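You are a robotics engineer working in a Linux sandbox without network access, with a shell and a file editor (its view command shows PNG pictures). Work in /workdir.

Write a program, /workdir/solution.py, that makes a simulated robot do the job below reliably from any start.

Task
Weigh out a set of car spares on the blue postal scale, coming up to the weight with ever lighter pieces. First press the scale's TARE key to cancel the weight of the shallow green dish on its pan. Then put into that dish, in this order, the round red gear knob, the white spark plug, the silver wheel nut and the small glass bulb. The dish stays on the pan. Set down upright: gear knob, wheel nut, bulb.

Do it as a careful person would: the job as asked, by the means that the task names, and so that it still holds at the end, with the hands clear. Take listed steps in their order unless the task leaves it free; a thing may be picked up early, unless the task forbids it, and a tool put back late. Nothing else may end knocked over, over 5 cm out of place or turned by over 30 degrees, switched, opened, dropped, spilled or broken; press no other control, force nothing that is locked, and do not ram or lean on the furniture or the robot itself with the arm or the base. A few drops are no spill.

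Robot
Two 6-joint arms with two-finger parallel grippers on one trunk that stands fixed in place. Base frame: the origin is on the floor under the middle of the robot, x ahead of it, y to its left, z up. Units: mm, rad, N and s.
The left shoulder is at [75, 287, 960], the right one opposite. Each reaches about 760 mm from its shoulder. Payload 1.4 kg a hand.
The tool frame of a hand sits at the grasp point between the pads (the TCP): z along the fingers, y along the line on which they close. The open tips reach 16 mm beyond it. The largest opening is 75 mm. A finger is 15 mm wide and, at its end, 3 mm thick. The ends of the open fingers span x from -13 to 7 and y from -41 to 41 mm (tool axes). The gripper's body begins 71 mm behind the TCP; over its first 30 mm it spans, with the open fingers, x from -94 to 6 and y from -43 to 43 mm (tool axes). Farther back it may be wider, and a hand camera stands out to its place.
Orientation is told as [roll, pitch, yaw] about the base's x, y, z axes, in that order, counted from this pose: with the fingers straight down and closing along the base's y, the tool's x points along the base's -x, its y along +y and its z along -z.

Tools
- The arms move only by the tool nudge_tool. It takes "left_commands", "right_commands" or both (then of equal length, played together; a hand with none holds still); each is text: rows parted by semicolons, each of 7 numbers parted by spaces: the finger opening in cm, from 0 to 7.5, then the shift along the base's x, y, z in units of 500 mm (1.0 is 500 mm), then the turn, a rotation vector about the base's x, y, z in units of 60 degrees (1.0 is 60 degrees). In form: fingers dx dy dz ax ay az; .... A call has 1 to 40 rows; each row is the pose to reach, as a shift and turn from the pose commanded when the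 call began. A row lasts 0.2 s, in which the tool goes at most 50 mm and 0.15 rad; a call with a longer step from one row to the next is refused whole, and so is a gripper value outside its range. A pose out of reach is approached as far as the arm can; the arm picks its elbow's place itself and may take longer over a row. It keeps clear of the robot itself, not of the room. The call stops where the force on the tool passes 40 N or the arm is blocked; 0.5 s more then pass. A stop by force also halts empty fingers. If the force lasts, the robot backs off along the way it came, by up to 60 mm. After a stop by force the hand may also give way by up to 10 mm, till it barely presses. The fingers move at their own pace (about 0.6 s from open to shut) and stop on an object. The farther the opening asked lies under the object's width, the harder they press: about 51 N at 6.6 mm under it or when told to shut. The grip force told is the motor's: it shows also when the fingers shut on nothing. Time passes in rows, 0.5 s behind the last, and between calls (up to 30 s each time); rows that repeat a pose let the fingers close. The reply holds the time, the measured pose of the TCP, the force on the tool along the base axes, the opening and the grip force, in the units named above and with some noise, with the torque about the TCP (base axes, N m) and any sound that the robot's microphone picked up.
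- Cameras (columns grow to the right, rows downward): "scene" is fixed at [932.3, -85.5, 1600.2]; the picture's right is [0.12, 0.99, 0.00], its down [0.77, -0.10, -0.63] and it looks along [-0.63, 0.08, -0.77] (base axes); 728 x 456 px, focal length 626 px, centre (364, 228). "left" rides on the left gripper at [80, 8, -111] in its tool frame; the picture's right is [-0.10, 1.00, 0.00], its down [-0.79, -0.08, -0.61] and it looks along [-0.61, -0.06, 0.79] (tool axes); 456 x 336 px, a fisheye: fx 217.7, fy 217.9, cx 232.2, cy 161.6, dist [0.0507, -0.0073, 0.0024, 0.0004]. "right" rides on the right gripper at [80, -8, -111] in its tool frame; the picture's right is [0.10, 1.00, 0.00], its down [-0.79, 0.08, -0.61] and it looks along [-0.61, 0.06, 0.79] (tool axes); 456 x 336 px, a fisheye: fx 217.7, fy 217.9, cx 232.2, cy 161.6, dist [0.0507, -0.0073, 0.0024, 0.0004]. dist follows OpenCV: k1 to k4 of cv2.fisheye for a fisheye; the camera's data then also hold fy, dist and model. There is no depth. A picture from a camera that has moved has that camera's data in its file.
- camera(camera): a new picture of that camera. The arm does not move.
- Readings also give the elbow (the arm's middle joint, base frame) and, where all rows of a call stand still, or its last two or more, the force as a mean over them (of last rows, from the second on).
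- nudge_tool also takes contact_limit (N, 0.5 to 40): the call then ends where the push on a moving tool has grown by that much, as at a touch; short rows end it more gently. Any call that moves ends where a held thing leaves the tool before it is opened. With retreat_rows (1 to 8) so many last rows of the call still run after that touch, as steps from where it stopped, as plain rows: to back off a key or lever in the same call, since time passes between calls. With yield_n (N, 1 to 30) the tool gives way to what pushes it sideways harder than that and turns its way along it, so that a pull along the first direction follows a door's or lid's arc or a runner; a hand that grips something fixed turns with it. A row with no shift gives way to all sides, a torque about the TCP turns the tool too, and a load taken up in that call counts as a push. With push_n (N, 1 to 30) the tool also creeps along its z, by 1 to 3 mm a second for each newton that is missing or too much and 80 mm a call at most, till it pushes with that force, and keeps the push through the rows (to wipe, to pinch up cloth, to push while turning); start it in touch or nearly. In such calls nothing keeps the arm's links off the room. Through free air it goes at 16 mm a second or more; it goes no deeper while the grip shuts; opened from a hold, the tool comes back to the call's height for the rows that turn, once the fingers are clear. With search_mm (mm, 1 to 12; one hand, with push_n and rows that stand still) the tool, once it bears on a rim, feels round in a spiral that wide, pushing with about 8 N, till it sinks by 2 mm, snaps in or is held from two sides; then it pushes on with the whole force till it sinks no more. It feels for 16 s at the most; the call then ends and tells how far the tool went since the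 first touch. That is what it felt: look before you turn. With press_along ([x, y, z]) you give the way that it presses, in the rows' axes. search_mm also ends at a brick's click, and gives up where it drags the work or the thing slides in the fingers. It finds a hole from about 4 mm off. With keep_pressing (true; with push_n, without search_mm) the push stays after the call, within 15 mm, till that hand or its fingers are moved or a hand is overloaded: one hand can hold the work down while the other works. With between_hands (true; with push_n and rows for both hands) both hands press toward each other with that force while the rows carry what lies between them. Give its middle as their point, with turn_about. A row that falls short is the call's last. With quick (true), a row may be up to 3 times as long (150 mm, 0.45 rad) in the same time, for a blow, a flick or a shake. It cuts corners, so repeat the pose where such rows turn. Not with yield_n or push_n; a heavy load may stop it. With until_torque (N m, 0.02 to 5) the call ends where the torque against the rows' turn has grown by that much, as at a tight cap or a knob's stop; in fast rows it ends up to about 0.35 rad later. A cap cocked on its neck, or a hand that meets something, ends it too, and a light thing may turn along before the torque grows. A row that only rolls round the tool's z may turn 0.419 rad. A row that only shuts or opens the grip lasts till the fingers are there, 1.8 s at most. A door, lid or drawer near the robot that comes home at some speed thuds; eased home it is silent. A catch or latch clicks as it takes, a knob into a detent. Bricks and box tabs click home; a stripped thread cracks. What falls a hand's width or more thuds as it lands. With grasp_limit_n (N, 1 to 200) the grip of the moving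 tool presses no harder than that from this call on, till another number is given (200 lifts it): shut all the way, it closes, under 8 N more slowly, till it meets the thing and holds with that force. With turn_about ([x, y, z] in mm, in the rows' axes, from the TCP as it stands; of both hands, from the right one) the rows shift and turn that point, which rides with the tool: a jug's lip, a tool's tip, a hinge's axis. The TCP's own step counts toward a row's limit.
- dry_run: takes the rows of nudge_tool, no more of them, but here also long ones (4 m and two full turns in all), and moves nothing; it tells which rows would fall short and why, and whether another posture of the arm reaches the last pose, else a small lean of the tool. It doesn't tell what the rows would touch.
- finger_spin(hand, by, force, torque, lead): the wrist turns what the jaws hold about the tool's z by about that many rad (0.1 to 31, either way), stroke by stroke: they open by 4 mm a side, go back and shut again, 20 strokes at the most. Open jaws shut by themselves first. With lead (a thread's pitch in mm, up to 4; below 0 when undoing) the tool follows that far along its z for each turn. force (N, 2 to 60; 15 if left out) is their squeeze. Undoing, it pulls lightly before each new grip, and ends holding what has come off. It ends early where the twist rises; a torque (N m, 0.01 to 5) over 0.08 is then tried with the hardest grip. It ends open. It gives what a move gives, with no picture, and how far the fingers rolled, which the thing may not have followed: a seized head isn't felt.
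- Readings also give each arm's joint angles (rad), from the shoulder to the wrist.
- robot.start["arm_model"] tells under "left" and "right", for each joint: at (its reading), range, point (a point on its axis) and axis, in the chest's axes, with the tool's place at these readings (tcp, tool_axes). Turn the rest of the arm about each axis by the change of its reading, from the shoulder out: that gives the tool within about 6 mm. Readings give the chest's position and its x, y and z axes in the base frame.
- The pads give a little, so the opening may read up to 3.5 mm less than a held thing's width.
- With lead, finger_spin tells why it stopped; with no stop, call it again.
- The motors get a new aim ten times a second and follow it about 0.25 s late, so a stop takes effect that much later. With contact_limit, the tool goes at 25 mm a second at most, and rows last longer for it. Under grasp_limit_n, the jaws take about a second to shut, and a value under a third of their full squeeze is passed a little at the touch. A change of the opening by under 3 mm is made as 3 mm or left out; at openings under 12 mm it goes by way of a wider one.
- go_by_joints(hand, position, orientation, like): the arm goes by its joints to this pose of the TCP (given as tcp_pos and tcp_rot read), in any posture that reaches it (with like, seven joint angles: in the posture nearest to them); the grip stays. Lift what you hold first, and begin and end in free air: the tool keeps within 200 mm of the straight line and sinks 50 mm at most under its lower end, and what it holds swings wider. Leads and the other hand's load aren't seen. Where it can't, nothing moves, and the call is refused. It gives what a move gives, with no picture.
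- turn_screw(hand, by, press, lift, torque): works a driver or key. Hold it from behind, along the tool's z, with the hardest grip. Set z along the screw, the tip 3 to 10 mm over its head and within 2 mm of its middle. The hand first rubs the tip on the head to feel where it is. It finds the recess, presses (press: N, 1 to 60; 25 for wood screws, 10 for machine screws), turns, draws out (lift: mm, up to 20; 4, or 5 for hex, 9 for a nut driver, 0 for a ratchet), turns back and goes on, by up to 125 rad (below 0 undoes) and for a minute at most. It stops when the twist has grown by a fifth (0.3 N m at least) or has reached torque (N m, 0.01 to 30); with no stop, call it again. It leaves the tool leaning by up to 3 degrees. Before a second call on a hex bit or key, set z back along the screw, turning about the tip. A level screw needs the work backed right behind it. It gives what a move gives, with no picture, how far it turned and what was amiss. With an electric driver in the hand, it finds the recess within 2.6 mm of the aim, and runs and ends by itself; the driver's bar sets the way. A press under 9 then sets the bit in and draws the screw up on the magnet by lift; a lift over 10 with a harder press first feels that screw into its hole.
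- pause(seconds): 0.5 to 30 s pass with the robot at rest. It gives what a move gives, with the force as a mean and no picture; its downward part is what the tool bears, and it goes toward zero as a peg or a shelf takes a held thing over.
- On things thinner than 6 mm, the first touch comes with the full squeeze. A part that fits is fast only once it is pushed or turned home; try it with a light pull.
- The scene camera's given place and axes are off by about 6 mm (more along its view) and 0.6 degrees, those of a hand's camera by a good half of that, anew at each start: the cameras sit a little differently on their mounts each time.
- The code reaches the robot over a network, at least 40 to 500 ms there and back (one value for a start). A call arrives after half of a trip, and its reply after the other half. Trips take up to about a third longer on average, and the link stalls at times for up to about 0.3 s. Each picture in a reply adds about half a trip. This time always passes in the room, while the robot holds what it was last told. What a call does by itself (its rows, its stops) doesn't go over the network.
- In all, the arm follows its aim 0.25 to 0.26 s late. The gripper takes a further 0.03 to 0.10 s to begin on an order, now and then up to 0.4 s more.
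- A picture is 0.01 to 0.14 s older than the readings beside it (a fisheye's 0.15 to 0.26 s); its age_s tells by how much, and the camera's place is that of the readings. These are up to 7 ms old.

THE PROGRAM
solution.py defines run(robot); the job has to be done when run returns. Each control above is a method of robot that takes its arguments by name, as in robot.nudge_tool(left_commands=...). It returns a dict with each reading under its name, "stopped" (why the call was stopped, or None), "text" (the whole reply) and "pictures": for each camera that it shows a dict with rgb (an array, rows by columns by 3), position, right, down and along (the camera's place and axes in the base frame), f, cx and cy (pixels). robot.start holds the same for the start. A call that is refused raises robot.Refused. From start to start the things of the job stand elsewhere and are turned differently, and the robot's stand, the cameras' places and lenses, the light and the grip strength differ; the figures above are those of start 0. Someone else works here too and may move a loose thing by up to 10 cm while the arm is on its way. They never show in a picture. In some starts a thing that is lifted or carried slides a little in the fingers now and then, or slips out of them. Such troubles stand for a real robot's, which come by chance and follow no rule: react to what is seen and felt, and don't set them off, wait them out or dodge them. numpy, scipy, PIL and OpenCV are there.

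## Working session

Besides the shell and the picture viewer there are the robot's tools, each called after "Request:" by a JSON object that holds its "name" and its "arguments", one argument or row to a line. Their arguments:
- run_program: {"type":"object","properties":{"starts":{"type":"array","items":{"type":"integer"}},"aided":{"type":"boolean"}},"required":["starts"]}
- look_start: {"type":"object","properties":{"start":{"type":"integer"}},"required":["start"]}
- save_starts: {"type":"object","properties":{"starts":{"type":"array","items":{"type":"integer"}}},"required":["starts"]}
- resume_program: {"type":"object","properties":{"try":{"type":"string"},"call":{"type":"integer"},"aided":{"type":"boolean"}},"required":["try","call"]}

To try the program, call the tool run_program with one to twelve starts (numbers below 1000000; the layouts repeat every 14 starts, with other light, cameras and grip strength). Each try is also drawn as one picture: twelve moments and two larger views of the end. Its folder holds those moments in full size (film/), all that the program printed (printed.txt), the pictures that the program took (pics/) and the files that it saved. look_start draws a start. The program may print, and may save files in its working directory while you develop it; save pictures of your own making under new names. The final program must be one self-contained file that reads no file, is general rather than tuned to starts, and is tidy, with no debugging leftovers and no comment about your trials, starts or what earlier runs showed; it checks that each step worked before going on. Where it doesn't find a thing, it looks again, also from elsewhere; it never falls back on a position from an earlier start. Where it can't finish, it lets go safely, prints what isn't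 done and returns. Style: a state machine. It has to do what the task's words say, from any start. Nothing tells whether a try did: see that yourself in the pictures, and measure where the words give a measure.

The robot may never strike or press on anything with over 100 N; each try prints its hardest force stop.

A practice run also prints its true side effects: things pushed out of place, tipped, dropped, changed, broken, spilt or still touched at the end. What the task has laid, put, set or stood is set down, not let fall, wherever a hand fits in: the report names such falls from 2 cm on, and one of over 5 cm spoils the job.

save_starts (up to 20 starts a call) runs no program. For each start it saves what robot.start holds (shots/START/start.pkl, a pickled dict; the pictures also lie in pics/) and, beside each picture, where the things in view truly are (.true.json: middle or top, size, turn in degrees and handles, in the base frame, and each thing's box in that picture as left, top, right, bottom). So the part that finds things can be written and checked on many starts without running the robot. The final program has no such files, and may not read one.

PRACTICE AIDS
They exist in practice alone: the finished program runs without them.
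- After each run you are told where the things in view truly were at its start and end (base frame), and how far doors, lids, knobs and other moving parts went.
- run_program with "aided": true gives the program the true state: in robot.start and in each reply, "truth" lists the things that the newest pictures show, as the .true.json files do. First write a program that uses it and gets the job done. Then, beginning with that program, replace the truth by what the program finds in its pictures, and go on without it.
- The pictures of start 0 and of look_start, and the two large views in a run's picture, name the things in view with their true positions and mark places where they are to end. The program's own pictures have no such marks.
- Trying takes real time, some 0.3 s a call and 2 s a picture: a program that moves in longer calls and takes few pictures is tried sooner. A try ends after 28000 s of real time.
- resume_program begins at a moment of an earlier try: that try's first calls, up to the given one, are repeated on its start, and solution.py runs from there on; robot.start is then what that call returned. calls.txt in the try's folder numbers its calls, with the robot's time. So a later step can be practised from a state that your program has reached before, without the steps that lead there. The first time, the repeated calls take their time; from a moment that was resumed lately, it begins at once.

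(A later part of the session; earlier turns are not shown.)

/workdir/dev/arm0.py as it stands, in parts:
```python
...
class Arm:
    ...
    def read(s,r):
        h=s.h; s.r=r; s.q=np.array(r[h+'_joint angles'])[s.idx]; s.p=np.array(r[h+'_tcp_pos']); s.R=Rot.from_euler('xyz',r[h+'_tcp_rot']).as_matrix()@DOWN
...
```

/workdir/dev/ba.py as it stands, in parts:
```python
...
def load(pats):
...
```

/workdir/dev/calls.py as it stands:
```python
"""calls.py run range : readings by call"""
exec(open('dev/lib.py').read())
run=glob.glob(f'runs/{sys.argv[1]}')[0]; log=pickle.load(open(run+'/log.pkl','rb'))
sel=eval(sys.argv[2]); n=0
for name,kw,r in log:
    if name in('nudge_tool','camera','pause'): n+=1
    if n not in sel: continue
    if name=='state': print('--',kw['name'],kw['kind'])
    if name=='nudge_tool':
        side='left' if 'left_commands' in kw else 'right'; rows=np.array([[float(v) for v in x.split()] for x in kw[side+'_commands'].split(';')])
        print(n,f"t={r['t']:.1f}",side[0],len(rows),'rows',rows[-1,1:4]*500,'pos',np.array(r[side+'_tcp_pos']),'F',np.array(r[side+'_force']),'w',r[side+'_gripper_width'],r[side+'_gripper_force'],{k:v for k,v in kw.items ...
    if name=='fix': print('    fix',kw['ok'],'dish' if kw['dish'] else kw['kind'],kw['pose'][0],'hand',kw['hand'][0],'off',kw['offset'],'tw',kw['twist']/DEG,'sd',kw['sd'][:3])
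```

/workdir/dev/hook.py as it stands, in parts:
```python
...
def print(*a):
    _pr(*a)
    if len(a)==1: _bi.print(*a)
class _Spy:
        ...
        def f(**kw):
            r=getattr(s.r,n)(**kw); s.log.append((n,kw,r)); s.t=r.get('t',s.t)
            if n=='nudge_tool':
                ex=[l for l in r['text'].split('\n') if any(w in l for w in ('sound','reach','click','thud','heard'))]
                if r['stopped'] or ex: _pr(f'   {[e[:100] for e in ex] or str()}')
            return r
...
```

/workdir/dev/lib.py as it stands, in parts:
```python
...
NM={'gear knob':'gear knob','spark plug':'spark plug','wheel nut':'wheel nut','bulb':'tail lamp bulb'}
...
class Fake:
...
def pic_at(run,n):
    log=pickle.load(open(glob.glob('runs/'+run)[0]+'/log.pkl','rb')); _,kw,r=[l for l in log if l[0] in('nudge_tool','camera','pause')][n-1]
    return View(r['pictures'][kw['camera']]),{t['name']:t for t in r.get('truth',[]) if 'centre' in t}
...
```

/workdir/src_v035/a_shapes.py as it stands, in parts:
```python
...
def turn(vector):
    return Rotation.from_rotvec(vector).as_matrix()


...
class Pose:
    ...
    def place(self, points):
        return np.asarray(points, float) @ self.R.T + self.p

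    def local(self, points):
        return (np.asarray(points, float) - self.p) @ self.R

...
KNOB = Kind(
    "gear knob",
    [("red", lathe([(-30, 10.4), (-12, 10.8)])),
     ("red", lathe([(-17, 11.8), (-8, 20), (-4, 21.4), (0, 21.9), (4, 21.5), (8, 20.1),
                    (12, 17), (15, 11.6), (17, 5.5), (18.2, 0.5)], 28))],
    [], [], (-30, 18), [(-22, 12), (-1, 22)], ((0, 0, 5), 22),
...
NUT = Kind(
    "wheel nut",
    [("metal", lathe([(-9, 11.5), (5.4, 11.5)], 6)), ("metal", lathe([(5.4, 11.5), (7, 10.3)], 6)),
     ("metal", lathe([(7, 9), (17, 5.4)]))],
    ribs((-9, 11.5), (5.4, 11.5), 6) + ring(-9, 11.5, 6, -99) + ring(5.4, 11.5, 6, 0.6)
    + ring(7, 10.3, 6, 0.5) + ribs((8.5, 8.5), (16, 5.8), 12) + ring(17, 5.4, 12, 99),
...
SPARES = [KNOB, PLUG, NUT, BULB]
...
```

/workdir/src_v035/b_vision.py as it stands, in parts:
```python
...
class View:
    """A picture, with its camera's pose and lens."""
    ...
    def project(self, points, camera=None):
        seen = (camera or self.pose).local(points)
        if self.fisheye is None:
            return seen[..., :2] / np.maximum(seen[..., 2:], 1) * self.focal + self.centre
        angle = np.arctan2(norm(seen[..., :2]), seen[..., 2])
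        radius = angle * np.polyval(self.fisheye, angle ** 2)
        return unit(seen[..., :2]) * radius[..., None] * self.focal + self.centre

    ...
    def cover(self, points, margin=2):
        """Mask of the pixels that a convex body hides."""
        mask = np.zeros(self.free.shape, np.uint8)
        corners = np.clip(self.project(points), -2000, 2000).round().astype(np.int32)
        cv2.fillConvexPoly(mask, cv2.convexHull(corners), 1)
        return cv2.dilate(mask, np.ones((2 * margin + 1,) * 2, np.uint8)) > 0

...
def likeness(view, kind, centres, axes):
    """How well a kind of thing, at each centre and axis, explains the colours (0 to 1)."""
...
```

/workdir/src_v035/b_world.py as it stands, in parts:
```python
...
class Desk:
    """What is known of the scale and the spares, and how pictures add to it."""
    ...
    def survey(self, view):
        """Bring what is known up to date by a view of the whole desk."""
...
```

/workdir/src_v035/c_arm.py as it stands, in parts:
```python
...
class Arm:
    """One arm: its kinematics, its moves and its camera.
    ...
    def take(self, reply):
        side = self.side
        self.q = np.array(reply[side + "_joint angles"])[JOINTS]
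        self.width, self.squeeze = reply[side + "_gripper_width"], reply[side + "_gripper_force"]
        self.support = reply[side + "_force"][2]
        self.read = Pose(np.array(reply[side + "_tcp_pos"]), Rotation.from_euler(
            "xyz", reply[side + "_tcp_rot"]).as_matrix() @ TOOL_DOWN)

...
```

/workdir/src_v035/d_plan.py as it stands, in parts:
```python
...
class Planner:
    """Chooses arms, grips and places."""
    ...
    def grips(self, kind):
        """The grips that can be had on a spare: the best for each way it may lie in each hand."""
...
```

Request:
{"name": "run_program", "arguments": {
  "starts": [312,313,314,315,316,317,318,319,320,321,322,323],
  "aided": true
}}

```text
start 312: the program ran to its end; ended at 299 s after 130 calls; force stops 0; side effects: none; picture: runs/039_start312/film.png
truly, at the start (base frame, mm): postal scale tare key middle [464.0, -158.0, 809.0], slid to -0.0 (shut 0.0, open 3.0); gear knob middle [522.0, -289.0, 804.0], turned -90.0 degrees; coin dish top [583.0, -114.0, 819.0], turned -5.0 degrees; spark plug middle [619.0, -379.0, 789.0], turned -1.0 degrees; wheel nut middle [514.0, 46.0, 793.0], turned 121.0 degrees; tail lamp bulb middle [553.0, 217.0, 790.0], turned -152.0 degrees; postal scale middle [555.0, -112.0, 798.0], turned -95.0 degrees; coin dish middle [583.0, -114.0, 822.0], turned -5.0 degrees
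truly, at the end (base frame, mm): postal scale tare key middle [464.0, -158.0, 809.0], slid to -0.0 (shut 0.0, open 3.0); gear knob middle [641.0, -113.0, 844.0], turned -89.0 degrees; coin dish top [583.0, -114.0, 819.0], turned -5.0 degrees; spark plug middle [555.0, -136.0, 829.0], turned 91.0 degrees; wheel nut middle [589.0, -89.0, 833.0], turned 60.0 degrees; tail lamp bulb middle [546.0, -88.0, 830.0], turned -135.0 degrees; postal scale middle [555.0, -112.0, 798.0], turned -95.0 degrees; coin dish middle [583.0, -114.0, 822.0], turned -5.0 degrees
truly, parts that move: postal scale tare key slides from 0 (shut) to 3 (open) mm: -0 at the start, -0 to 3 on the way, -0 at the end; postage meter print key slides from 0 (shut) to 3 (open) mm: -0 at the start, -0 to -0 on the way, -0 at the end; postage meter rate key slides from 0 (shut) to 3 (open) mm: -0 at the start, -0 to -0 on the way, -0 at the end
Done.

start 313: the program ran to its end; ended at 318 s after 149 calls; force stops 0; side effects: none; picture: runs/039_start313/film.png
truly, at the start (base frame, mm): postal scale tare key middle [492.0, -54.0, 809.0], slid to -0.0 (shut 0.0, open 3.0); gear knob middle [640.0, -182.0, 804.0], turned -45.0 degrees; coin dish top [601.0, 11.0, 819.0], turned 5.0 degrees; spark plug middle [534.0, -292.0, 789.0], turned -154.0 degrees; wheel nut middle [521.0, 242.0, 793.0], turned -18.0 degrees; tail lamp bulb middle [548.0, 168.0, 790.0], turned -127.0 degrees; postal scale middle [573.0, 9.0, 798.0], turned -85.0 degrees; coin dish middle [601.0, 11.0, 822.0], turned 5.0 degrees
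truly, at the end (base frame, mm): postal scale tare key middle [492.0, -54.0, 809.0], slid to -0.0 (shut 0.0, open 3.0); gear knob middle [653.0, -3.0, 844.0], turned -16.0 degrees; coin dish top [601.0, 12.0, 819.0], turned 5.0 degrees; spark plug middle [604.0, 19.0, 829.0], turned -31.0 degrees; wheel nut middle [552.0, -15.0, 833.0], turned -15.0 degrees; tail lamp bulb middle [562.0, 30.0, 830.0], turned -120.0 degrees
truly, parts that move: postal scale tare key slides from 0 (shut) to 3 (open) mm: -0 at the start, -0 to 3 on the way, -0 at the end; postage meter print key slides from 0 (shut) to 3 (open) mm: -0 at the start, -0 to -0 on the way, -0 at the end
descend: the bulb is not where it was
Done.

start 314: the program ran to its end; ended at 302 s after 141 calls; force stops 0; side effects: none; picture: runs/039_start314/film.png
truly, at the start (base frame, mm): postal scale tare key middle [402.0, -47.0, 809.0], slid to -0.0 (shut 0.0, open 3.0); gear knob middle [453.0, -233.0, 804.0], turned -2.0 degrees; coin dish top [511.0, 18.0, 819.0], turned 5.0 degrees; spark plug middle [555.0, -200.0, 789.0], turned 170.0 degrees; wheel nut middle [430.0, 162.0, 793.0], turned 72.0 degrees; tail lamp bulb middle [394.0, 325.0, 790.0], turned -15.0 degrees; postal scale middle [484.0, 15.0, 798.0], turned -85.0 degrees; coin dish middle [511.0, 18.0, 822.0], turned 5.0 degrees; rubber stamp middle [665.0, -80.0, 819.0], turned -85.0 degrees; envelope middle [674.0, 111.0, 782.0], turned -83.0 degrees
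truly, at the end (base frame, mm): postal scale tare key middle [402.0, -47.0, 809.0], slid to -0.0 (shut 0.0, open 3.0); gear knob middle [458.0, 24.0, 844.0], turned 27.0 degrees; coin dish top [511.0, 18.0, 819.0], turned 5.0 degrees; spark plug middle [520.0, -8.0, 829.0], turned 106.0 degrees; wheel nut middle [509.0, 41.0, 833.0], turned 136.0 degrees; tail lamp bulb middle [550.0, 40.0, 830.0], turned -135.0 degrees; postal scale middle [484.0, 15.0, 798.0], turned -85.0 degrees; coin dish middle [511.0, 18.0, 822.0], turned 5.0 degrees
truly, parts that move: postal scale tare key slides from 0 (shut) to 3 (open) mm: -0 at the start, -0 to 3 on the way, -0 at the end; postage meter print key slides from 0 (shut) to 3 (open) mm: -0 at the start, -0 to -0 on the way, -0 at the end; postage meter rate key slides from 0 (shut) to 3 (open) mm: -0 at the start, -0 to -0 on the way, -0 at the end
Done.

start 315: the program ran to its end; ended at 308 s after 135 calls; force stops 0; side effects: none; picture: runs/039_start315/film.png
truly, at the start (base frame, mm): postal scale tare key middle [441.0, -77.0, 809.0], slid to -0.0 (shut 0.0, open 3.0); gear knob middle [412.0, -175.0, 804.0], turned -161.0 degrees; coin dish top [560.0, -33.0, 819.0], turned -6.0 degrees; spark plug middle [474.0, -318.0, 789.0], turned 101.0 degrees; wheel nut middle [540.0, 139.0, 793.0], turned -98.0 degrees; tail lamp bulb middle [511.0, 195.0, 790.0], turned 174.0 degrees; postal scale middle [533.0, -31.0, 798.0], turned -96.0 degrees; coin dish middle [560.0, -33.0, 822.0], turned -6.0 degrees
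truly, at the end (base frame, mm): postal scale tare key middle [441.0, -77.0, 809.0], slid to -0.0 (shut 0.0, open 3.0); gear knob middle [615.0, -38.0, 844.0], turned -142.0 degrees; coin dish top [561.0, -33.0, 819.0], turned -6.0 degrees; spark plug middle [537.0, -56.0, 829.0], turned 90.0 degrees; wheel nut middle [569.0, -10.0, 833.0], turned -104.0 degrees; tail lamp bulb middle [527.0, -7.0, 830.0], turned -135.0 degrees
truly, parts that move: postal scale tare key slides from 0 (shut) to 3 (open) mm: -0 at the start, -0 to 3 on the way, -0 at the end; postage meter print key slides from 0 (shut) to 3 (open) mm: -0 at the start, -0 to -0 on the way, -0 at the end
Done.

start 316: the program ran to its end; ended at 385 s after 153 calls; force stops 0; side effects: none; picture: runs/039_start316/film.png
truly, at the start (base frame, mm): postal scale tare key middle [436.0, -41.0, 809.0], slid to -0.0 (shut 0.0, open 3.0); gear knob middle [444.0, -183.0, 804.0], turned -167.0 degrees; coin dish top [546.0, 23.0, 819.0], turned 4.0 degrees; spark plug middle [560.0, -107.0, 789.0], turned -87.0 degrees; wheel nut middle [385.0, 236.0, 793.0], turned -11.0 degrees; tail lamp bulb middle [606.0, 176.0, 790.0], turned -129.0 degrees; postal scale middle [518.0, 21.0, 798.0], turned -86.0 degrees; coin dish middle [546.0, 23.0, 822.0], turned 4.0 degrees
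truly, at the end (base frame, mm): postal scale tare key middle [436.0, -41.0, 809.0], slid to -0.0 (shut 0.0, open 3.0); gear knob middle [606.0, 26.0, 844.0], turned -106.0 degrees; coin dish top [546.0, 23.0, 819.0], turned 4.0 degrees; spark plug middle [526.0, -3.0, 829.0], turned -91.0 degrees; wheel nut middle [550.0, 36.0, 833.0], turned -31.0 degrees; tail lamp bulb middle [498.0, 40.0, 830.0], turned -136.0 degrees; postal scale middle [518.0, 21.0, 798.0], turned -86.0 degrees
truly, parts that move: postal scale tare key slides from 0 (shut) to 3 (open) mm: -0 at the start, -0 to 3 on the way, -0 at the end; postage meter print key slides from 0 (shut) to 3 (open) mm: -0 at the start, -0 to -0 on the way, -0 at the end; postage meter rate key slides from 0 (shut) to 3 (open) mm: -0 at the start, -0 to -0 on the way, -0 at the end
carry: stopped in row 4 (left hand): the held thing left the tool; the commanded pose is now the measured one
Done.

start 317: the program ran to its end; ended at 421 s after 127 calls; force stops 0; side effects: wheel nut tipped; wheel nut was let fall 4 cm into its place; picture: runs/039_start317/film.png
truly, at the start (base frame, mm): postal scale tare key middle [410.0, -53.0, 809.0], slid to -0.0 (shut 0.0, open 3.0); gear knob middle [382.0, -218.0, 804.0], turned 88.0 degrees; coin dish top [521.0, 8.0, 819.0], turned 3.0 degrees; spark plug middle [535.0, -325.0, 789.0], turned -80.0 degrees; wheel nut middle [407.0, 171.0, 793.0], turned -90.0 degrees; tail lamp bulb middle [419.0, 302.0, 790.0], turned 169.0 degrees; postal scale middle [493.0, 6.0, 798.0], turned -87.0 degrees; coin dish middle [521.0, 8.0, 822.0], turned 3.0 degrees; rubber stamp middle [672.0, -94.0, 819.0], turned -87.0 degrees; envelope middle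 [686.0, 97.0, 782.0], turned -85.0 degrees
truly, at the end (base frame, mm): postal scale tare key middle [410.0, -53.0, 809.0], slid to -0.0 (shut 0.0, open 3.0); gear knob middle [469.0, -5.0, 844.0], turned 88.0 degrees; coin dish top [521.0, 7.0, 819.0], turned 3.0 degrees; spark plug middle [548.0, -12.0, 829.0], turned -74.0 degrees; wheel nut middle [470.0, 119.0, 790.0], turned 148.0 degrees; tail lamp bulb middle [419.0, 302.0, 790.0], turned 169.0 degrees; postal scale middle [493.0, 6.0, 798.0], turned -87.0 degrees; coin dish middle [521.0, 7.0, 822.0], turned 3.0 degrees
truly, parts that move: postal scale tare key slides from 0 (shut) to 3 (open) mm: -0 at the start, -0 to 3 on the way, -0 at the end
carry: stopped in row 7 (left hand): the held thing left the tool; the commanded pose is now the measured one
descend: the left hand came down on something
Giving up: too many tries to get at the wheel nut
Not done: wheel nut, bulb

start 318: the program ran to its end; ended at 305 s after 140 calls; force stops 0; side effects: none; picture: runs/039_start318/film.png
truly, at the start (base frame, mm): postal scale tare key middle [420.0, -87.0, 809.0], slid to -0.0 (shut 0.0, open 3.0); gear knob middle [530.0, -215.0, 804.0], turned -160.0 degrees; coin dish top [537.0, -40.0, 819.0], turned -4.0 degrees; spark plug middle [437.0, -321.0, 789.0], turned 50.0 degrees; wheel nut middle [408.0, 201.0, 793.0], turned -65.0 degrees; tail lamp bulb middle [532.0, 122.0, 790.0], turned 120.0 degrees; postal scale middle [510.0, -38.0, 798.0], turned -94.0 degrees; coin dish middle [537.0, -40.0, 822.0], turned -4.0 degrees; rubber stamp middle [674.0, -160.0, 819.0], turned -94.0 degrees
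truly, at the end (base frame, mm): postal scale tare key middle [420.0, -87.0, 809.0], slid to -0.0 (shut 0.0, open 3.0); gear knob middle [594.0, -34.0, 844.0], turned -160.0 degrees; coin dish top [537.0, -40.0, 819.0], turned -4.0 degrees; spark plug middle [520.0, -63.0, 829.0], turned 91.0 degrees; wheel nut middle [548.0, -24.0, 833.0], turned -90.0 degrees; tail lamp bulb middle [505.0, -21.0, 830.0], turned 61.0 degrees; postal scale middle [510.0, -38.0, 798.0], turned -94.0 degrees; coin dish middle [537.0, -40.0, 822.0], turned -4.0 degrees
truly, parts that move: postal scale tare key slides from 0 (shut) to 3 (open) mm: -0 at the start, -0 to 3 on the way, -0 at the end; postage meter print key slides from 0 (shut) to 3 (open) mm: -0 at the start, -0 to -0 on the way, -0 at the end
Done.

start 319: the program ran to its end; ended at 330 s after 158 calls; force stops 0; side effects: none; picture: runs/039_start319/film.png
truly, at the start (base frame, mm): postal scale tare key middle [438.0, -24.0, 809.0], slid to -0.0 (shut 0.0, open 3.0); gear knob middle [412.0, -253.0, 804.0], turned 70.0 degrees; coin dish top [549.0, 36.0, 819.0], turned 3.0 degrees; spark plug middle [607.0, -191.0, 789.0], turned 49.0 degrees; wheel nut middle [429.0, 322.0, 793.0], turned 92.0 degrees; tail lamp bulb middle [592.0, 274.0, 790.0], turned -103.0 degrees; postal scale middle [522.0, 35.0, 798.0], turned -87.0 degrees; coin dish middle [549.0, 36.0, 822.0], turned 3.0 degrees; rubber stamp middle [699.0, -67.0, 819.0], turned -87.0 degrees
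truly, at the end (base frame, mm): postal scale tare key middle [438.0, -24.0, 809.0], slid to -0.0 (shut 0.0, open 3.0); gear knob middle [496.0, 20.0, 844.0], turned 85.0 degrees; coin dish top [550.0, 35.0, 819.0], turned 3.0 degrees; spark plug middle [577.0, 10.0, 829.0], turned 105.0 degrees; wheel nut middle [604.0, 61.0, 833.0], turned 59.0 degrees; tail lamp bulb middle [561.0, 55.0, 830.0], turned -121.0 degrees; postal scale middle [522.0, 35.0, 798.0], turned -87.0 degrees
truly, parts that move: postal scale tare key slides from 0 (shut) to 3 (open) mm: -0 at the start, -0 to 3 on the way, -0 at the end; postage meter print key slides from 0 (shut) to 3 (open) mm: -0 at the start, -0 to -0 on the way, -0 at the end; postage meter rate key slides from 0 (shut) to 3 (open) mm: -0 at the start, -0 to -0 on the way, -0 at the end
Done.

start 320: the program ran to its end; ended at 318 s after 146 calls; force stops 0; side effects: none; picture: runs/039_start320/film.png
truly, at the start (base frame, mm): postal scale tare key middle [389.0, 158.0, 809.0], slid to -0.0 (shut 0.0, open 3.0); gear knob middle [461.0, 51.0, 804.0], turned 43.0 degrees; coin dish top [442.0, 273.0, 819.0], turned 39.0 degrees; spark plug middle [612.0, 126.0, 789.0], turned -27.0 degrees; wheel nut middle [217.0, 409.0, 793.0], turned 40.0 degrees; tail lamp bulb middle [233.0, 468.0, 790.0], turned -117.0 degrees; coin dish middle [442.0, 273.0, 822.0], turned 39.0 degrees; postal scale middle [421.0, 256.0, 798.0], turned -51.0 degrees; envelope middle [524.0, 442.0, 782.0], turned -49.0 degrees; envelope middle [359.0, 644.0, 782.0], turned -55.0 degrees; rubber stamp middle [624.0, 279.0, 819.0], turned -51.0 degrees; envelope middle [464.0, 729.0, 782.0], turned -48.0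 degrees
truly, at the end (base frame, mm): postal scale tare key middle [389.0, 158.0, 809.0], slid to -0.0 (shut 0.0, open 3.0); gear knob middle [419.0, 218.0, 844.0], turned 87.0 degrees; coin dish top [442.0, 273.0, 819.0], turned 39.0 degrees; spark plug middle [480.0, 304.0, 829.0], turned 30.0 degrees; wheel nut middle [407.0, 266.0, 833.0], turned 165.0 degrees; tail lamp bulb middle [451.0, 270.0, 830.0], turned 15.0 degrees; coin dish middle [442.0, 273.0, 822.0], turned 39.0 degrees; postal scale middle [421.0, 256.0, 798.0], turned -51.0 degrees; envelope middle [524.0, 442.0, 782.0], turned -49.0 degrees; envelope middle [359.0, 644.0, 782.0], turned -55.0 degrees; rubber stamp middle [624.0, 279.0, 819.0], turned -51.0 degrees
truly, parts that move: postal scale tare key slides from 0 (shut) to 3 (open) mm: -0 at the start, -0 to 3 on the way, -0 at the end; postage meter print key slides from 0 (shut) to 3 (open) mm: -0 at the start, -0 to -0 on the way, -0 at the end; postage meter rate key slides from 0 (shut) to 3 (open) mm: -0 at the start, -0 to -0 on the way, -0 at the end
descend: the bulb is not where it was
Done.

start 321: the program ran to its end; ended at 341 s after 133 calls; force stops 0; side effects: none; picture: runs/039_start321/film.png
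truly, at the start (base frame, mm): postal scale tare key middle [437.0, -99.0, 809.0], slid to -0.0 (shut 0.0, open 3.0); gear knob middle [396.0, -328.0, 804.0], turned 21.0 degrees; coin dish top [554.0, -49.0, 819.0], turned -2.0 degrees; spark plug middle [613.0, -364.0, 789.0], turned 17.0 degrees; wheel nut middle [548.0, 99.0, 793.0], turned -42.0 degrees; tail lamp bulb middle [625.0, 228.0, 790.0], turned -42.0 degrees; postal scale middle [526.0, -47.0, 798.0], turned -92.0 degrees; coin dish middle [554.0, -49.0, 822.0], turned -2.0 degrees; rubber stamp middle [694.0, -165.0, 819.0], turned -92.0 degrees
truly, at the end (base frame, mm): postal scale tare key middle [437.0, -99.0, 809.0], slid to -0.0 (shut 0.0, open 3.0); gear knob middle [609.0, -68.0, 844.0], turned 51.0 degrees; coin dish top [554.0, -49.0, 819.0], turned -2.0 degrees; spark plug middle [532.0, -69.0, 829.0], turned 89.0 degrees; wheel nut middle [501.0, -26.0, 833.0], turned 45.0 degrees; tail lamp bulb middle [547.0, -30.0, 830.0], turned -120.0 degrees; postal scale middle [526.0, -47.0, 798.0], turned -92.0 degrees; coin dish middle [554.0, -49.0, 822.0], turned -2.0 degrees
truly, parts that move: postal scale tare key slides from 0 (shut) to 3 (open) mm: -0 at the start, -0 to 3 on the way, -0 at the end; postage meter print key slides from 0 (shut) to 3 (open) mm: -0 at the start, -0 to -0 on the way, -0 at the end
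Done.

start 322: the program ran to its end; ended at 333 s after 152 calls; force stops 0; side effects: none; picture: runs/039_start322/film.png
truly, at the start (base frame, mm): postal scale tare key middle [410.0, -78.0, 809.0], slid to -0.0 (shut 0.0, open 3.0); gear knob middle [457.0, -282.0, 804.0], turned -74.0 degrees; coin dish top [523.0, -21.0, 819.0], turned 1.0 degrees; spark plug middle [524.0, -333.0, 789.0], turned -171.0 degrees; wheel nut middle [382.0, 277.0, 793.0], turned -122.0 degrees; tail lamp bulb middle [504.0, 308.0, 790.0], turned 75.0 degrees; postal scale middle [495.0, -22.0, 798.0], turned -89.0 degrees; coin dish middle [523.0, -21.0, 822.0], turned 1.0 degrees; rubber stamp middle [670.0, -128.0, 819.0], turned -89.0 degrees; envelope middle [691.0, 63.0, 782.0], turned -87.0 degrees
truly, at the end (base frame, mm): postal scale tare key middle [410.0, -78.0, 809.0], slid to -0.0 (shut 0.0, open 3.0); gear knob middle [581.0, -24.0, 844.0], turned -60.0 degrees; coin dish top [523.0, -20.0, 819.0], turned 1.0 degrees; spark plug middle [505.0, -46.0, 829.0], turned -91.0 degrees; wheel nut middle [528.0, -7.0, 833.0], turned -166.0 degrees; tail lamp bulb middle [485.0, -4.0, 830.0], turned 46.0 degrees; postal scale middle [495.0, -22.0, 798.0], turned -89.0 degrees; coin dish middle [523.0, -20.0, 822.0], turned 1.0 degrees
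truly, parts that move: postal scale tare key slides from 0 (shut) to 3 (open) mm: -0 at the start, -0 to 3 on the way, -0 at the end; postage meter print key slides from 0 (shut) to 3 (open) mm: -0 at the start, -0 to -0 on the way, -0 at the end; postage meter rate key slides from 0 (shut) to 3 (open) mm: -0 at the start, -0 to -0 on the way, -0 at the end
Done.

start 323: the program ran to its end; ended at 328 s after 81 calls; force stops 0; side effects: gear knob tipped; picture: runs/039_start323/film.png
truly, at the start (base frame, mm): postal scale tare key middle [428.0, -89.0, 809.0], slid to -0.0 (shut 0.0, open 3.0); gear knob middle [514.0, -207.0, 804.0], turned -4.0 degrees; coin dish top [539.0, -27.0, 819.0], turned 3.0 degrees; spark plug middle [435.0, -241.0, 789.0], turned 22.0 degrees; wheel nut middle [410.0, 206.0, 793.0], turned 153.0 degrees; tail lamp bulb middle [489.0, 155.0, 790.0], turned 111.0 degrees; postal scale middle [511.0, -29.0, 798.0], turned -87.0 degrees; coin dish middle [539.0, -27.0, 822.0], turned 3.0 degrees; rubber stamp middle [690.0, -128.0, 819.0], turned -87.0 degrees; envelope middle [704.0, 63.0, 782.0], turned -85.0 degrees
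truly, at the end (base frame, mm): postal scale tare key middle [428.0, -89.0, 809.0], slid to -0.0 (shut 0.0, open 3.0); gear knob middle [573.0, -153.0, 799.0], turned -68.0 degrees; coin dish top [539.0, -27.0, 819.0], turned 3.0 degrees; spark plug middle [435.0, -241.0, 789.0], turned 22.0 degrees; wheel nut middle [410.0, 206.0, 793.0], turned 153.0 degrees; tail lamp bulb middle [489.0, 155.0, 790.0], turned 111.0 degrees; postal scale middle [511.0, -29.0, 798.0], turned -87.0 degrees; coin dish middle [539.0, -27.0, 822.0], turned 3.0 degrees
truly, parts that move: postal scale tare key slides from 0 (shut) to 3 (open) mm: -0 at the start, -0 to 3 on the way, -0 at the end; postage meter print key slides from 0 (shut) to 3 (open) mm: -0 at the start, -0 to -0 on the way, -0 at the end; postage meter rate key slides from 0 (shut) to 3 (open) mm: -0 at the start, -0 to -0 on the way, -0 at the end
carry: stopped in row 6 (right hand): the held thing left the tool; the commanded pose is now the measured one
carry: stopped in row 6 (right hand): the held thing left the tool; the commanded pose is now the measured one
Giving up: too many tries to get at the gear knob
Not done: gear knob, spark plug, wheel nut, bulb
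```

```bash
cd /workdir && python3 dev/rep.py '039*' 2>&1 | tail -40
```

```text
039_start312 [58  6]t0 [-26 -24]t0 [ 4 25]t0 [-39  23]t0 minfit 0.45 mindish 0.72 plans 6 grips 4 Done.
039_start313 [ 50 -19]t0 [4 7]t0 [-51 -23]t0 [-37  21]t0 minfit 0.49 mindish 0.56 plans 8 grips 4 Done.
  112-115 descend/bulb: bulb [ 596  144  790 -127    0] d[ 48 -24]
  131-135 set_down/bulb: bulb [ 567   21  862 -120   17] d[ -29 -123]
039_start314 [-52  11]t0 [  7 -27]t0 [ 0 23]t0 [41 19]t0 minfit 0.44 mindish 0.7 plans 6 grips 4 Done.
039_start315 [54  1]t0 [-21 -25]t0 [ 6 24]t0 [-37  22]t0 minfit 0.44 mindish 0.6 plans 8 grips 4 Done.
  18-20 approach/knob: knob [ 446 -231  804 -156    0] d[ 34 -56]
039_start316 [60 -1]t0 [-22 -25]t0 [ 5 13]t0 [-47  20]t0 minfit 0.44 mindish 0.72 plans 8 grips 5 Done.
  97-102 survey/ nut:  nut [389 236 793 -11   0] d[4 0]
039_start317 [-53  -9]t0 [ 26 -20]t0 [-45 115]t90 [-86 300]t0 minfit 0.37 mindish 0.74 plans 12 grips 3 Not done: wheel nut, bulb
  92-98 survey/ nut:  nut [470 119 790 148  90] d[ 63 -52]
039_start318 [56 10]t0 [-15 -24]t0 [10 17]t0 [-33  17]t0 minfit 0.51 mindish 0.72 plans 6 grips 4 Done.
039_start319 [-55 -12]t0 [ 26 -26]t0 [55 23]t0 [12 19]t0 minfit 0.54 mindish 0.68 plans 7 grips 4 Done.
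039_start320 [-52 -28]t0 [49  0]t0 [-32  17]t0 [ 5 -8]t0 minfit 0.4 mindish 0.84 plans 6 grips 4 Done.
  110-113 descend/bulb: bulb [ 245  389  790 -114    0] d[ 12 -79]
039_start321 [ 56 -17]t0 [-21 -21]t0 [-54  21]t0 [-8 19]t0 minfit 0.5 mindish 0.76 plans 7 grips 4 Done.
039_start322 [58 -5]t0 [-18 -26]t0 [ 5 13]t0 [-38  17]t0 minfit 0.5 mindish 0.76 plans 6 grips 4 Done.
039_start323 [  27 -128]t68 [-115 -208]t0 [-117  239]t0 [-40 184]t0 minfit 0.42 mindish 0.88 plans 12 grips 2 Not done: gear knob, spark plug, wheel nut, bulb
  26-32 survey/knob: knob [ 568 -154  799    3   68] d[54 53]
  49-56 survey/knob: knob [ 573 -153  799  -68   68] d[5 1]
```

```bash
cd /workdir && sed -n '/close wheel nut/,$p' runs/039_start317/trace.txt | grep -v "^fit\|^dish" | cut -c1-150; echo ======; sed -n '/close gear knob/,$p' runs/039_start323/trace.txt | grep -v "^fit\|^dish" | cut -c1-150; cat dev/lib.py; cat dev/show.py
```

```text
[92] t=212 close wheel nut
width 19.6
[93] t=215 aim wheel nut
    l >h-75 l31 c1/5 at [45. 30. 11.]
[93] t=215 carry wheel nut
   
carry: stopped in row 7 (left hand): the held thing left the tool; the commanded pose is now the measured one
[95] t=220 recover wheel nut
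[96] t=221 survey wheel nut
[98] t=225 plan wheel nut
    l h114 l-38 r7 o50 [349. 265. 790.]>h-60 l40 c24/32 at [45. 18. 14.]
[98] t=225 approach wheel nut
[100] t=250 plan wheel nut
    l h-75 l-30 r-7 o50 [314. 283. 790.]>h-60 l40 c14/27 at [45. 18. 14.]
[100] t=250 approach wheel nut
[102] t=269 descend wheel nut
[106] t=280 plan wheel nut
    l h-77 l-30 r-7 o50 [315. 299. 790.]>h-45 l40 c20/35 at [55. 24. 14.]
[106] t=280 approach wheel nut
[108] t=295 plan wheel nut
    l h-80 l-30 r-7 o50 [314. 294. 790.]>h-60 l40 c20/33 at [45. 18. 14.]
[108] t=295 approach wheel nut
[110] t=311 descend wheel nut
descend: the left hand came down on something
[112] t=318 recover wheel nut
[113] t=320 survey wheel nut
[115] t=324 plan wheel nut
[115] t=324 seek wheel nut
[117] t=347 survey wheel nut
[119] t=356 plan wheel nut
[119] t=356 seek wheel nut
[121] t=379 survey wheel nut
[123] t=389 plan wheel nut
[123] t=389 seek wheel nut
[125] t=412 survey wheel nut
[127] t=421 plan wheel nut
Giving up: too many tries to get at the wheel nut
[127] t=421 finish wheel nut
Not done: wheel nut, bulb
======
[26] t=67 close gear knob
width 43.1
[27] t=72 aim gear knob
    r >h15 l37 c5/7 at [55. -6. 30.]
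[27] t=72 carry gear knob
   
carry: stopped in row 6 (right hand): the held thing left the tool; the commanded pose is now the measured one
[29] t=88 recover gear knob
[30] t=89 survey gear knob
[32] t=93 plan gear knob
    r h99 l15 r-14 o75 [ 568. -147.  802.]>h-60 l49 r-12 c17/38 at [ -90. -360.  -18.]
[32] t=93 approach gear knob
[34] t=117 plan gear knob
    r h90 l30 o66 [ 563. -141.  802.]>h-45 l30 c38/55 at [ -90. -360.  -18.]
[34] t=117 approach gear knob
[36] t=132 descend gear knob
[49] t=152 close gear knob
width 41.1
[50] t=157 aim gear knob
    r >h-45 l30 c38/55 at [ -90. -360.  -18.]
[50] t=157 carry gear knob
   
carry: stopped in row 6 (right hand): the held thing left the tool; the commanded pose is now the measured one
[53] t=169 recover gear knob
[54] t=172 survey gear knob
[56] t=175 plan gear knob
[56] t=175 seek gear knob
[58] t=183 survey gear knob
[60] t=188 plan gear knob
    r h90 l38 o75 [ 564. -154.  810.]>h15 l38 c6/8 at [55. -6. 30.]
[60] t=188 approach gear knob
[62] t=212 plan gear knob
[62] t=212 seek gear knob
[64] t=218 survey gear knob
[66] t=223 plan gear knob
    r h90 l38 o75 [ 566. -151.  810.]>h15 l38 c7/9 at [55. -6. 30.]
[66] t=223 approach gear knob
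[68] t=249 plan gear knob
[68] t=249 seek gear knob
[70] t=255 survey gear knob
[72] t=260 plan gear knob
    r h90 l38 o75 [ 566. -150.  810.]>h15 l38 c7/9 at [55. -6. 30.]
[72] t=260 approach gear knob
[74] t=285 plan gear knob
[74] t=285 seek gear knob
[76] t=291 survey gear knob
[78] t=296 plan gear knob
    r h90 l38 o75 [ 565. -150.  810.]>h15 l38 c7/9 at [55. -6. 30.]
[78] t=296 approach gear knob
[80] t=322 plan gear knob
Giving up: too many tries to get at the gear knob
[80] t=322 finish gear knob
Not done: gear knob, spark plug, wheel nut, bulb
import sys,pickle,json,time,glob,os
exec(''.join(open(f).read() for f in sorted(glob.glob('/workdir/src/[a-e]_*.py'))))
from PIL import Image
np.set_printoptions(suppress=True,linewidth=200,precision=1)
NM={'gear knob':'gear knob','spark plug':'spark plug','wheel nut':'wheel nut','bulb':'tail lamp bulb'}
def tr(n):
    d=json.load(open(f'shots/{n}/pics/000_scene.true.json'))
    d=d if isinstance(d,list) else d['things']
    return {t['name']:t for t in d if 'centre' in t}
def true_pose(k,T):
    t=T[NM[k.name]]; tilt,h=k.rests[0]; yaw=t['yaw']*DEG+{'spark plug':-np.pi/2,'bulb':np.pi/2}.get(k.name,0)
    R=attitude(yaw,tilt); p=np.array([*t['centre'][:2],TABLE+h])
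    if tilt: p=p-R[:,2]*sum(k.ends)/2
    return Pose(p,R)
def true_dish(T): return Pose(np.array([*T['coin dish']['centre'][:2],DISH_FLOOR]),attitude(T['coin dish']['yaw']*DEG))
def overlay(v,pieces,pose,half,out=300,img=None,cam=None,label='',at=None):
    cam=cam or v.pose
    c=v.project(pose.p if at is None else at,cam); z=out/(2*half)
    M=np.array([[z,0,out/2-z*c[0]],[0,z,out/2-z*c[1]]])
    im=cv2.warpAffine((v.rgb if img is None else np.dstack([img*255]*3)).astype(np.uint8),M,(out,out),flags=cv2.INTER_CUBIC)
    if pieces:
        P,N,K=outline(v,cam,pieces,pose); uv=v.project(pose.place(P),cam)
        s,cl=find_edges(v,uv,N,np.array([c for c,_ in pieces])[K],1.5)
        for (a,b),ss,cc in zip(uv@M[:,:2].T+M[:,2],s,cl):
            if 1<=a<out-1 and 1<=b<out-1: im[int(b):int(b)+2,int(a):int(a)+2]=(0,255,255) if cc>.5 and abs(ss)<1 else (255,0,255)
    cv2.putText(im,label,(2,12),0,0.42,(0,0,0),3);cv2.putText(im,label,(2,12),0,0.42,(255,255,0),1)
    return im
def sheet(ims,cols,f='pics/m.png'):
    ims=list(ims); ims+=[0*ims[0]]*(-len(ims)%cols)
    Image.fromarray(np.vstack([np.hstack(ims[i:i+cols]) for i in range(0,len(ims),cols)])).save(f)
class Fake:
    def __init__(s,st): s.start=st; s.pic=None
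    def camera(s,camera): return s.pic
def replay(run):
    """yield (n,state,kind,arm,view,truth,fixes) for each hand picture, with the estimate that the run had after it"""
    log=pickle.load(open(run+'/log.pkl','rb')); F=Fake(log[0][2]); arms={s:Arm(F,s) for s in('left','right')}; n=0; st={'name':'','kind':''}
    for i,(name,kw,r) in enumerate(log):
        if name in('nudge_tool','camera','pause'): n+=1
        if name=='state': st=kw
        if name=='nudge_tool': [a.take(r) for a in arms.values()]
        if name=='camera' and kw['camera']!='scene':
            a=arms[kw['camera']]; fx=[]
            for l in log[i+1:]:
                if l[0]!='fix': break
                fx.append(l[1])
            if fx: a.offset,a.twist=fx[-1]['offset'],turn(fx[-1]['twist'])
            F.pic=r
            yield n,st['name'],st['kind'],a,a.look(),{t['name']:t for t in r.get('truth',[]) if 'centre' in t},fx
import builtins
def cached(pat='*'):
    for f in sorted(sum((glob.glob(f'cache/{p}.pkl') for p in pat.split(',')),[])):
        yield from pickle.load(open(f,'rb'))
def view_of(c):
    v=View(c['pic']); v.pose=Pose(*c['cam']); v.free=c['free'].astype(np.float32); return v
def pic_at(run,n):
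    log=pickle.load(open(glob.glob('runs/'+run)[0]+'/log.pkl','rb')); _,kw,r=[l for l in log if l[0] in('nudge_tool','camera','pause')][n-1]
    return View(r['pictures'][kw['camera']]),{t['name']:t for t in r.get('truth',[]) if 'centre' in t}
def creased(v,kind,pose,half,out=300,at=None,label=''):
    im=overlay(v,None,pose,half,out,at=at,label=label); c=v.project(pose.p if at is None else at); z=out/(2*half)
    s,e,*faces=dashes(kind.creases); shown=np.any(np.sum((pose.local(v.pose.p)-s)*faces,-1)>0,0)
    for a,b in (v.project(pose.place(((s+e)/2)[shown]))-c)*z+out/2:
        if 1<=a<out-1 and 1<=b<out-1: im[int(b):int(b)+2,int(a):int(a)+2]=(0,255,255)
    return im
"""show.py run first last [cols] [scale] : hand pictures with the fitted outlines"""
exec(open('dev/lib.py').read())
run=glob.glob(f'runs/{sys.argv[1]}')[0]; log=pickle.load(open(run+'/log.pkl','rb'))
sel=eval(sys.argv[2]); cols=int(sys.argv[3]) if len(sys.argv)>3 else 4; z=float(sys.argv[4]) if len(sys.argv)>4 else 1
K={k.name:k for k in SPARES}; ims=[]; n=0; state=''
for i,(name,kw,r) in enumerate(log):
    if name=='state': state=kw['name']
    if name in('nudge_tool','camera','pause'): n+=1
    if name!='camera' or n not in sel: continue
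    v=View(r['pictures'][kw['camera']]); im=cv2.resize(v.rgb.astype(np.uint8),(int(456*z),int(336*z)),interpolation=cv2.INTER_CUBIC); lab=f'{n} {state}'
    fx=[]
    for l in log[i+1:]:
        if l[0]!='fix': break
        fx.append(l[1])
    lab+=' '+' '.join('%.2f'%f.get('share',0) for f in fx)
    for f in fx[-1:]:
        pieces=[DISH,DISPLAY] if f['dish'] else K[f['kind']].pieces; P=Pose(*f['pose']); C=Pose(*f['cam'])
        for a,b in (v.project(P.place(outline(v,C,pieces,P)[0]),C)+.5)*z:
            if 0<=a<456*z-1 and 0<=b<336*z-1: im[int(b),int(a)]=(0,255,255) if f['ok'] else (255,0,255)
    cv2.putText(im,lab,(2,12),0,0.45,(0,0,0),3);cv2.putText(im,lab,(2,12),0,0.45,(255,255,0),1)
    ims.append(im if kw['camera']=='scene' and 0 else im[:int(float(os.environ.get('H',240))*z)] if kw['camera']!='scene' else cv2.resize(v.rgb.astype(np.uint8),(int(456*z),int(float(os.environ.get('H',240))*z))))
sheet(ims,cols)
```

```bash
cd /workdir && H=286 python3 dev/show.py '039*317' '[98,100,102,106,117,125]' 3 1 && cp pics/m.png pics/m1.png; H=286 python3 dev/show.py '039*323' '[32,36,49,56,58,62]' 3 1
```

```text
(no output)
```

View /workdir/pics/m1.png

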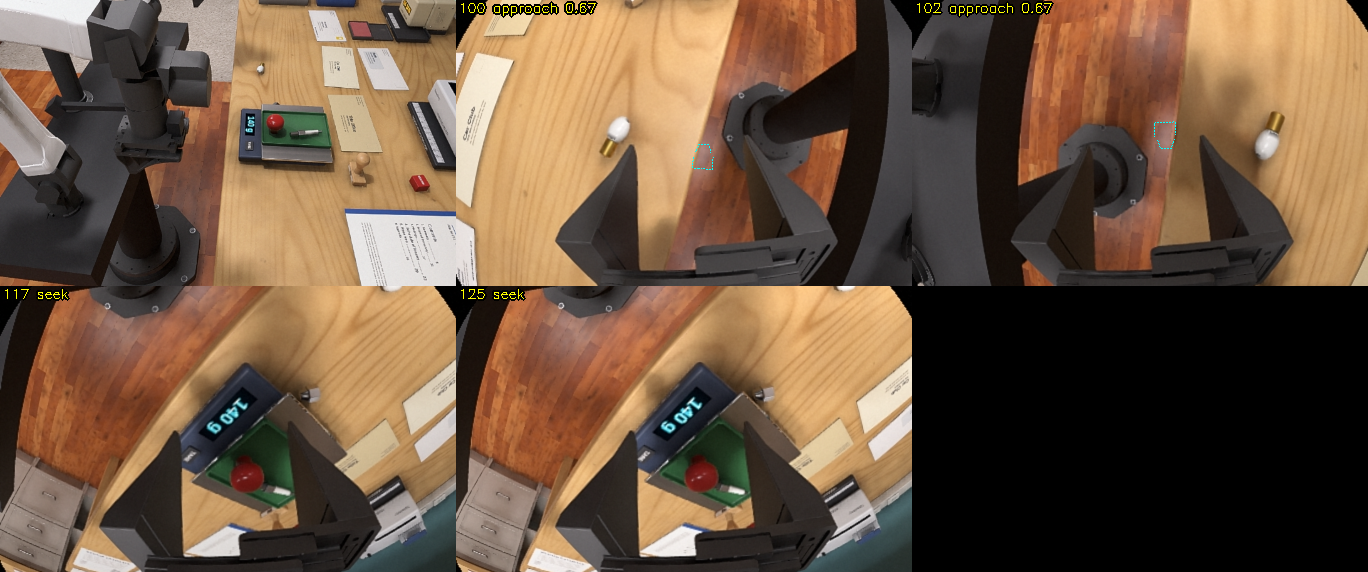

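View /workdir/pics/m.png

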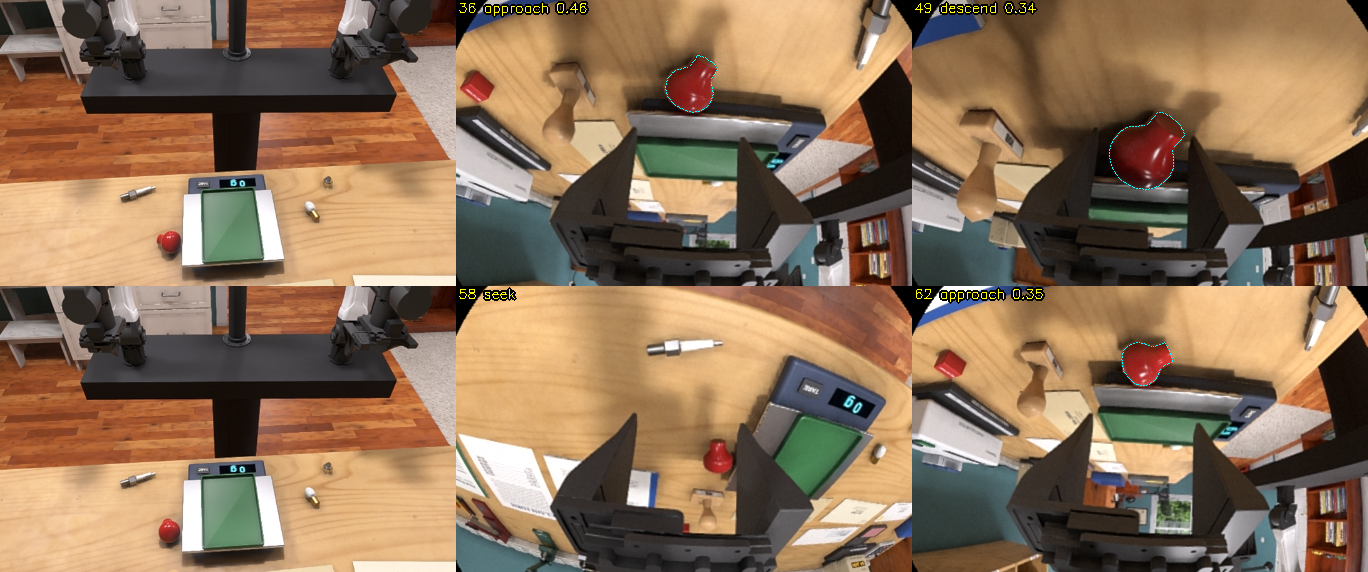

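```bash
cd /workdir && sed -n '/recover wheel nut/,$p' runs/039_start317/trace.txt | grep "^fit\|^\[" | tr '\n' ' ' | sed 's/ t=[0-9]*//g; s/ wheel nut//g; s/fit //g'; echo; python3 dev/calls.py '039*317' 'range(109,114)' | cut -c1-220; cat > dev/t30.py <<'E'
exec(open('dev/lib.py').read())
def state_at(run,n):
    log=pickle.load(open(glob.glob('runs/'+run)[0]+'/log.pkl','rb')); F=Fake(log[0][2]); arms=[Arm(F,s) for s in('left','right')]
    desk=Desk(); desk.survey(View(log[0][2]['pictures']['scene'])); K={k.name:k for k in SPARES}; c=0
    for name,kw,r in log:
        if name in('nudge_tool','camera','pause'):
            c+=1
            if c>n: break
        if name=='nudge_tool': [a.take(r) for a in arms]
        if name=='things': desk.things={K[k]:Pose(*v) for k,v in kw.items()} if len(kw)==4 else desk.things
        if name=='fix':
            a=arms[kw['side']=='right']; a.offset,a.twist=kw['offset'],turn(kw['twist'])
            if kw['dish']: desk.dish=Pose(*kw['pose'])
    return desk,arms,Planner(desk,arms)
if __name__=='__main__' and sys.argv[0].endswith('t30.py'):
  for run,n,k in(('039*317',119,NUT),('039*317',127,NUT),('039*323',34,KNOB),('039*323',62,KNOB)):
    desk,arms,P=state_at(run,n); t=desk.things[k]
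    g=P.grips(k); print(run,n,desk.dish.local(t.p),desk.dish.R.T@t.R[:,2],len(g),[round(x.cost) for x in g[:5]],len(desk.bare))
E
python3 dev/t30.py
```

```text
[95] recover [96] survey 0.73 0.65 0.62 0.48 [98] plan [98] approach 0.41 [100] plan [100] approach 0.42 [102] descend 0.37 [106] plan [106] approach 0.38 [108] plan [108] approach 0.4 [110] descend [112] recover [113] survey 0.72 0.66 0.62 0.5 [115] plan [115] seek 0.58 [117] survey 0.72 0.65 0.62 0.51 [119] plan [119] seek 0.64 [121] survey 0.72 0.66 0.62 0.51 [123] plan [123] seek 0.64 [125] survey 0.73 0.66 0.62 0.51 [127] plan [127] finish 
109 t=311.0 l 15 rows [-5.5 -4.8 -8.2] pos [322.4 277.8 850. ] F [-1.   0.2  0.8] w 75.0 0.1  
    fix True wheel nut [316.2 288.  790. ] hand [317.6 282.3 883. ] off [-4.8  4.5 33. ] tw [ 6.8 -1.  -4.8] sd [9.5 9.4 4.2]
-- descend wheel nut
111 t=315.1 l 3 rows [0. 0. 0.] pos [322.6 277.9 849.3] F [0.1 0.7 1.7] w 51.0 0.1  
112 t=317.5 l 9 rows [  9.  -4. -59.] pos [338.1 271.4 801.5] F [-2.2 -0.7  8.1] w 51.0 0.0  
-- recover wheel nut
113 t=319.9 l 9 rows [ 30.3 -15.   66.2] pos [360.5 259.1 852.5] F [ 2.1 -1.1 -0.7] w 51.0 0.2  
-- survey wheel nut
039*317 119 [-68.1  12.6  10. ] [-0.  1.  0.] 0 [] 16
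039*317 127 [-67.5  10.1  10. ] [-0.  1.  0.] 0 [] 16
039*323 34 [  21.1 -115.6  -18.5] [0.5 0.8 0.4] 2 [38, 50] 24
039*323 62 [  28.5 -115.2  -18.5] [0.9 0.3 0.4] 0 [] 24
```

```bash
cd /workdir && cat > dev/t31.py <<'E'
exec(open('dev/lib.py').read())
K={k.name:k for k in SPARES}; rows=[]
for run in sorted(glob.glob('runs/02[5-9]_*')+glob.glob('runs/030_*')+glob.glob('runs/03[89]_*')):
    if not os.path.exists(run+'/log.pkl'): continue
    log=pickle.load(open(run+'/log.pkl','rb')); n=0
    for name,kw,r in log:
        if name in('nudge_tool','camera','pause'): n+=1
        if name=='camera': last=(kw['camera'],r)
        if name=='fix' and not kw['dish'] and kw['kind']!='gear knob':
            k=K[kw['kind']]; v=View(last[1]['pictures'][last[0]]); v.pose=Pose(*kw['cam']); P=Pose(*kw['pose'])
            T=[t for t in last[1].get('truth',[]) if t['name']==NM[k.name] and 'box' in t]
            px=v.project(P.p); ok=bool(T) and T[0]['box'][0]-3<px[0]<T[0]['box'][2]+3 and T[0]['box'][1]-3<px[1]<T[0]['box'][3]+3
            m=v.cover(P.place(k.points),0)
            rows.append((run[5:],n,k.name,ok,v.maps['metal'][m].mean(),v.maps['ground'][m].mean(),np.maximum(v.maps['metal'],v.maps['ground'])[m].mean(),v.maps['red'][m].mean(),likeness(v,k,P.p[None],P.R[:,2])[0]))
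pickle.dump(rows,open('cache/t31.pk','wb'))
for k in ('wheel nut','spark plug','bulb'):
    A=np.array([r[4:] for r in rows if r[2]==k and r[3]]); print(k,len(A)); print(np.percentile(A*100,[0,1,5,50,100],0).round())
for r in rows:
    if not r[3]: print(r[:3],np.round(np.array(r[4:])*100))
E
time python3 dev/t31.py | tail -50
```

```text
wheel nut 0Traceback (most recent call last):
  File "/workdir/dev/t31.py", line 17, in <module>
    A=np.array([r[4:] for r in rows if r[2]==k and r[3]]); print(k,len(A)); print(np.percentile(A*100,[0,1,5,50,100],0).round())
                                                                                  ~~~~~~~~~~~~~^^^^^^^^^^^^^^^^^^^^^^^^
    return _quantile_unchecked(
        a, q, axis, out, overwrite_input, method, keepdims, weights)
    return _ureduce(a,
                    func=_quantile_ureduce_func,
    ...<5 lines>...
                    overwrite_input=overwrite_input,
                    method=method)
    r = func(a, **kwargs)
    result = _quantile(arr,
                       quantiles=q,
    ...<2 lines>...
                       out=out,
                       weights=wgt)
    slices_having_nans = np.isnan(arr[-1, ...])
                                  ~~~^^^^^^^^^
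IndexError: index -1 is out of bounds for axis 0 with size 0

real	0m7.976s
user	0m6.189s
sys	0m0.553s
```

```bash
cd /workdir && python3 - <<'E'
exec(open('dev/lib.py').read())
v,T=pic_at('039*317',117); print(T.get('wheel nut'))
print(sorted({f.split('/')[1][:3] for f in glob.glob('runs/*/log.pkl')}))
E
```

```text
{'name': 'wheel nut', 'centre': [470.0, 119.0, 790.0], 'size': [23.0, 20.0, 26.0], 'yaw': 148.0, 'tilt': 90, 'foot_top_z': [775.0, 805.0]}
['003', '004', '005', '006', '008', '009', '011', '012', '013', '014', '015', '016', '017', '018', '019', '020', '023', '024', '027', '028', '031', '032', '033', '034', '035', '037', '038', '039']
```

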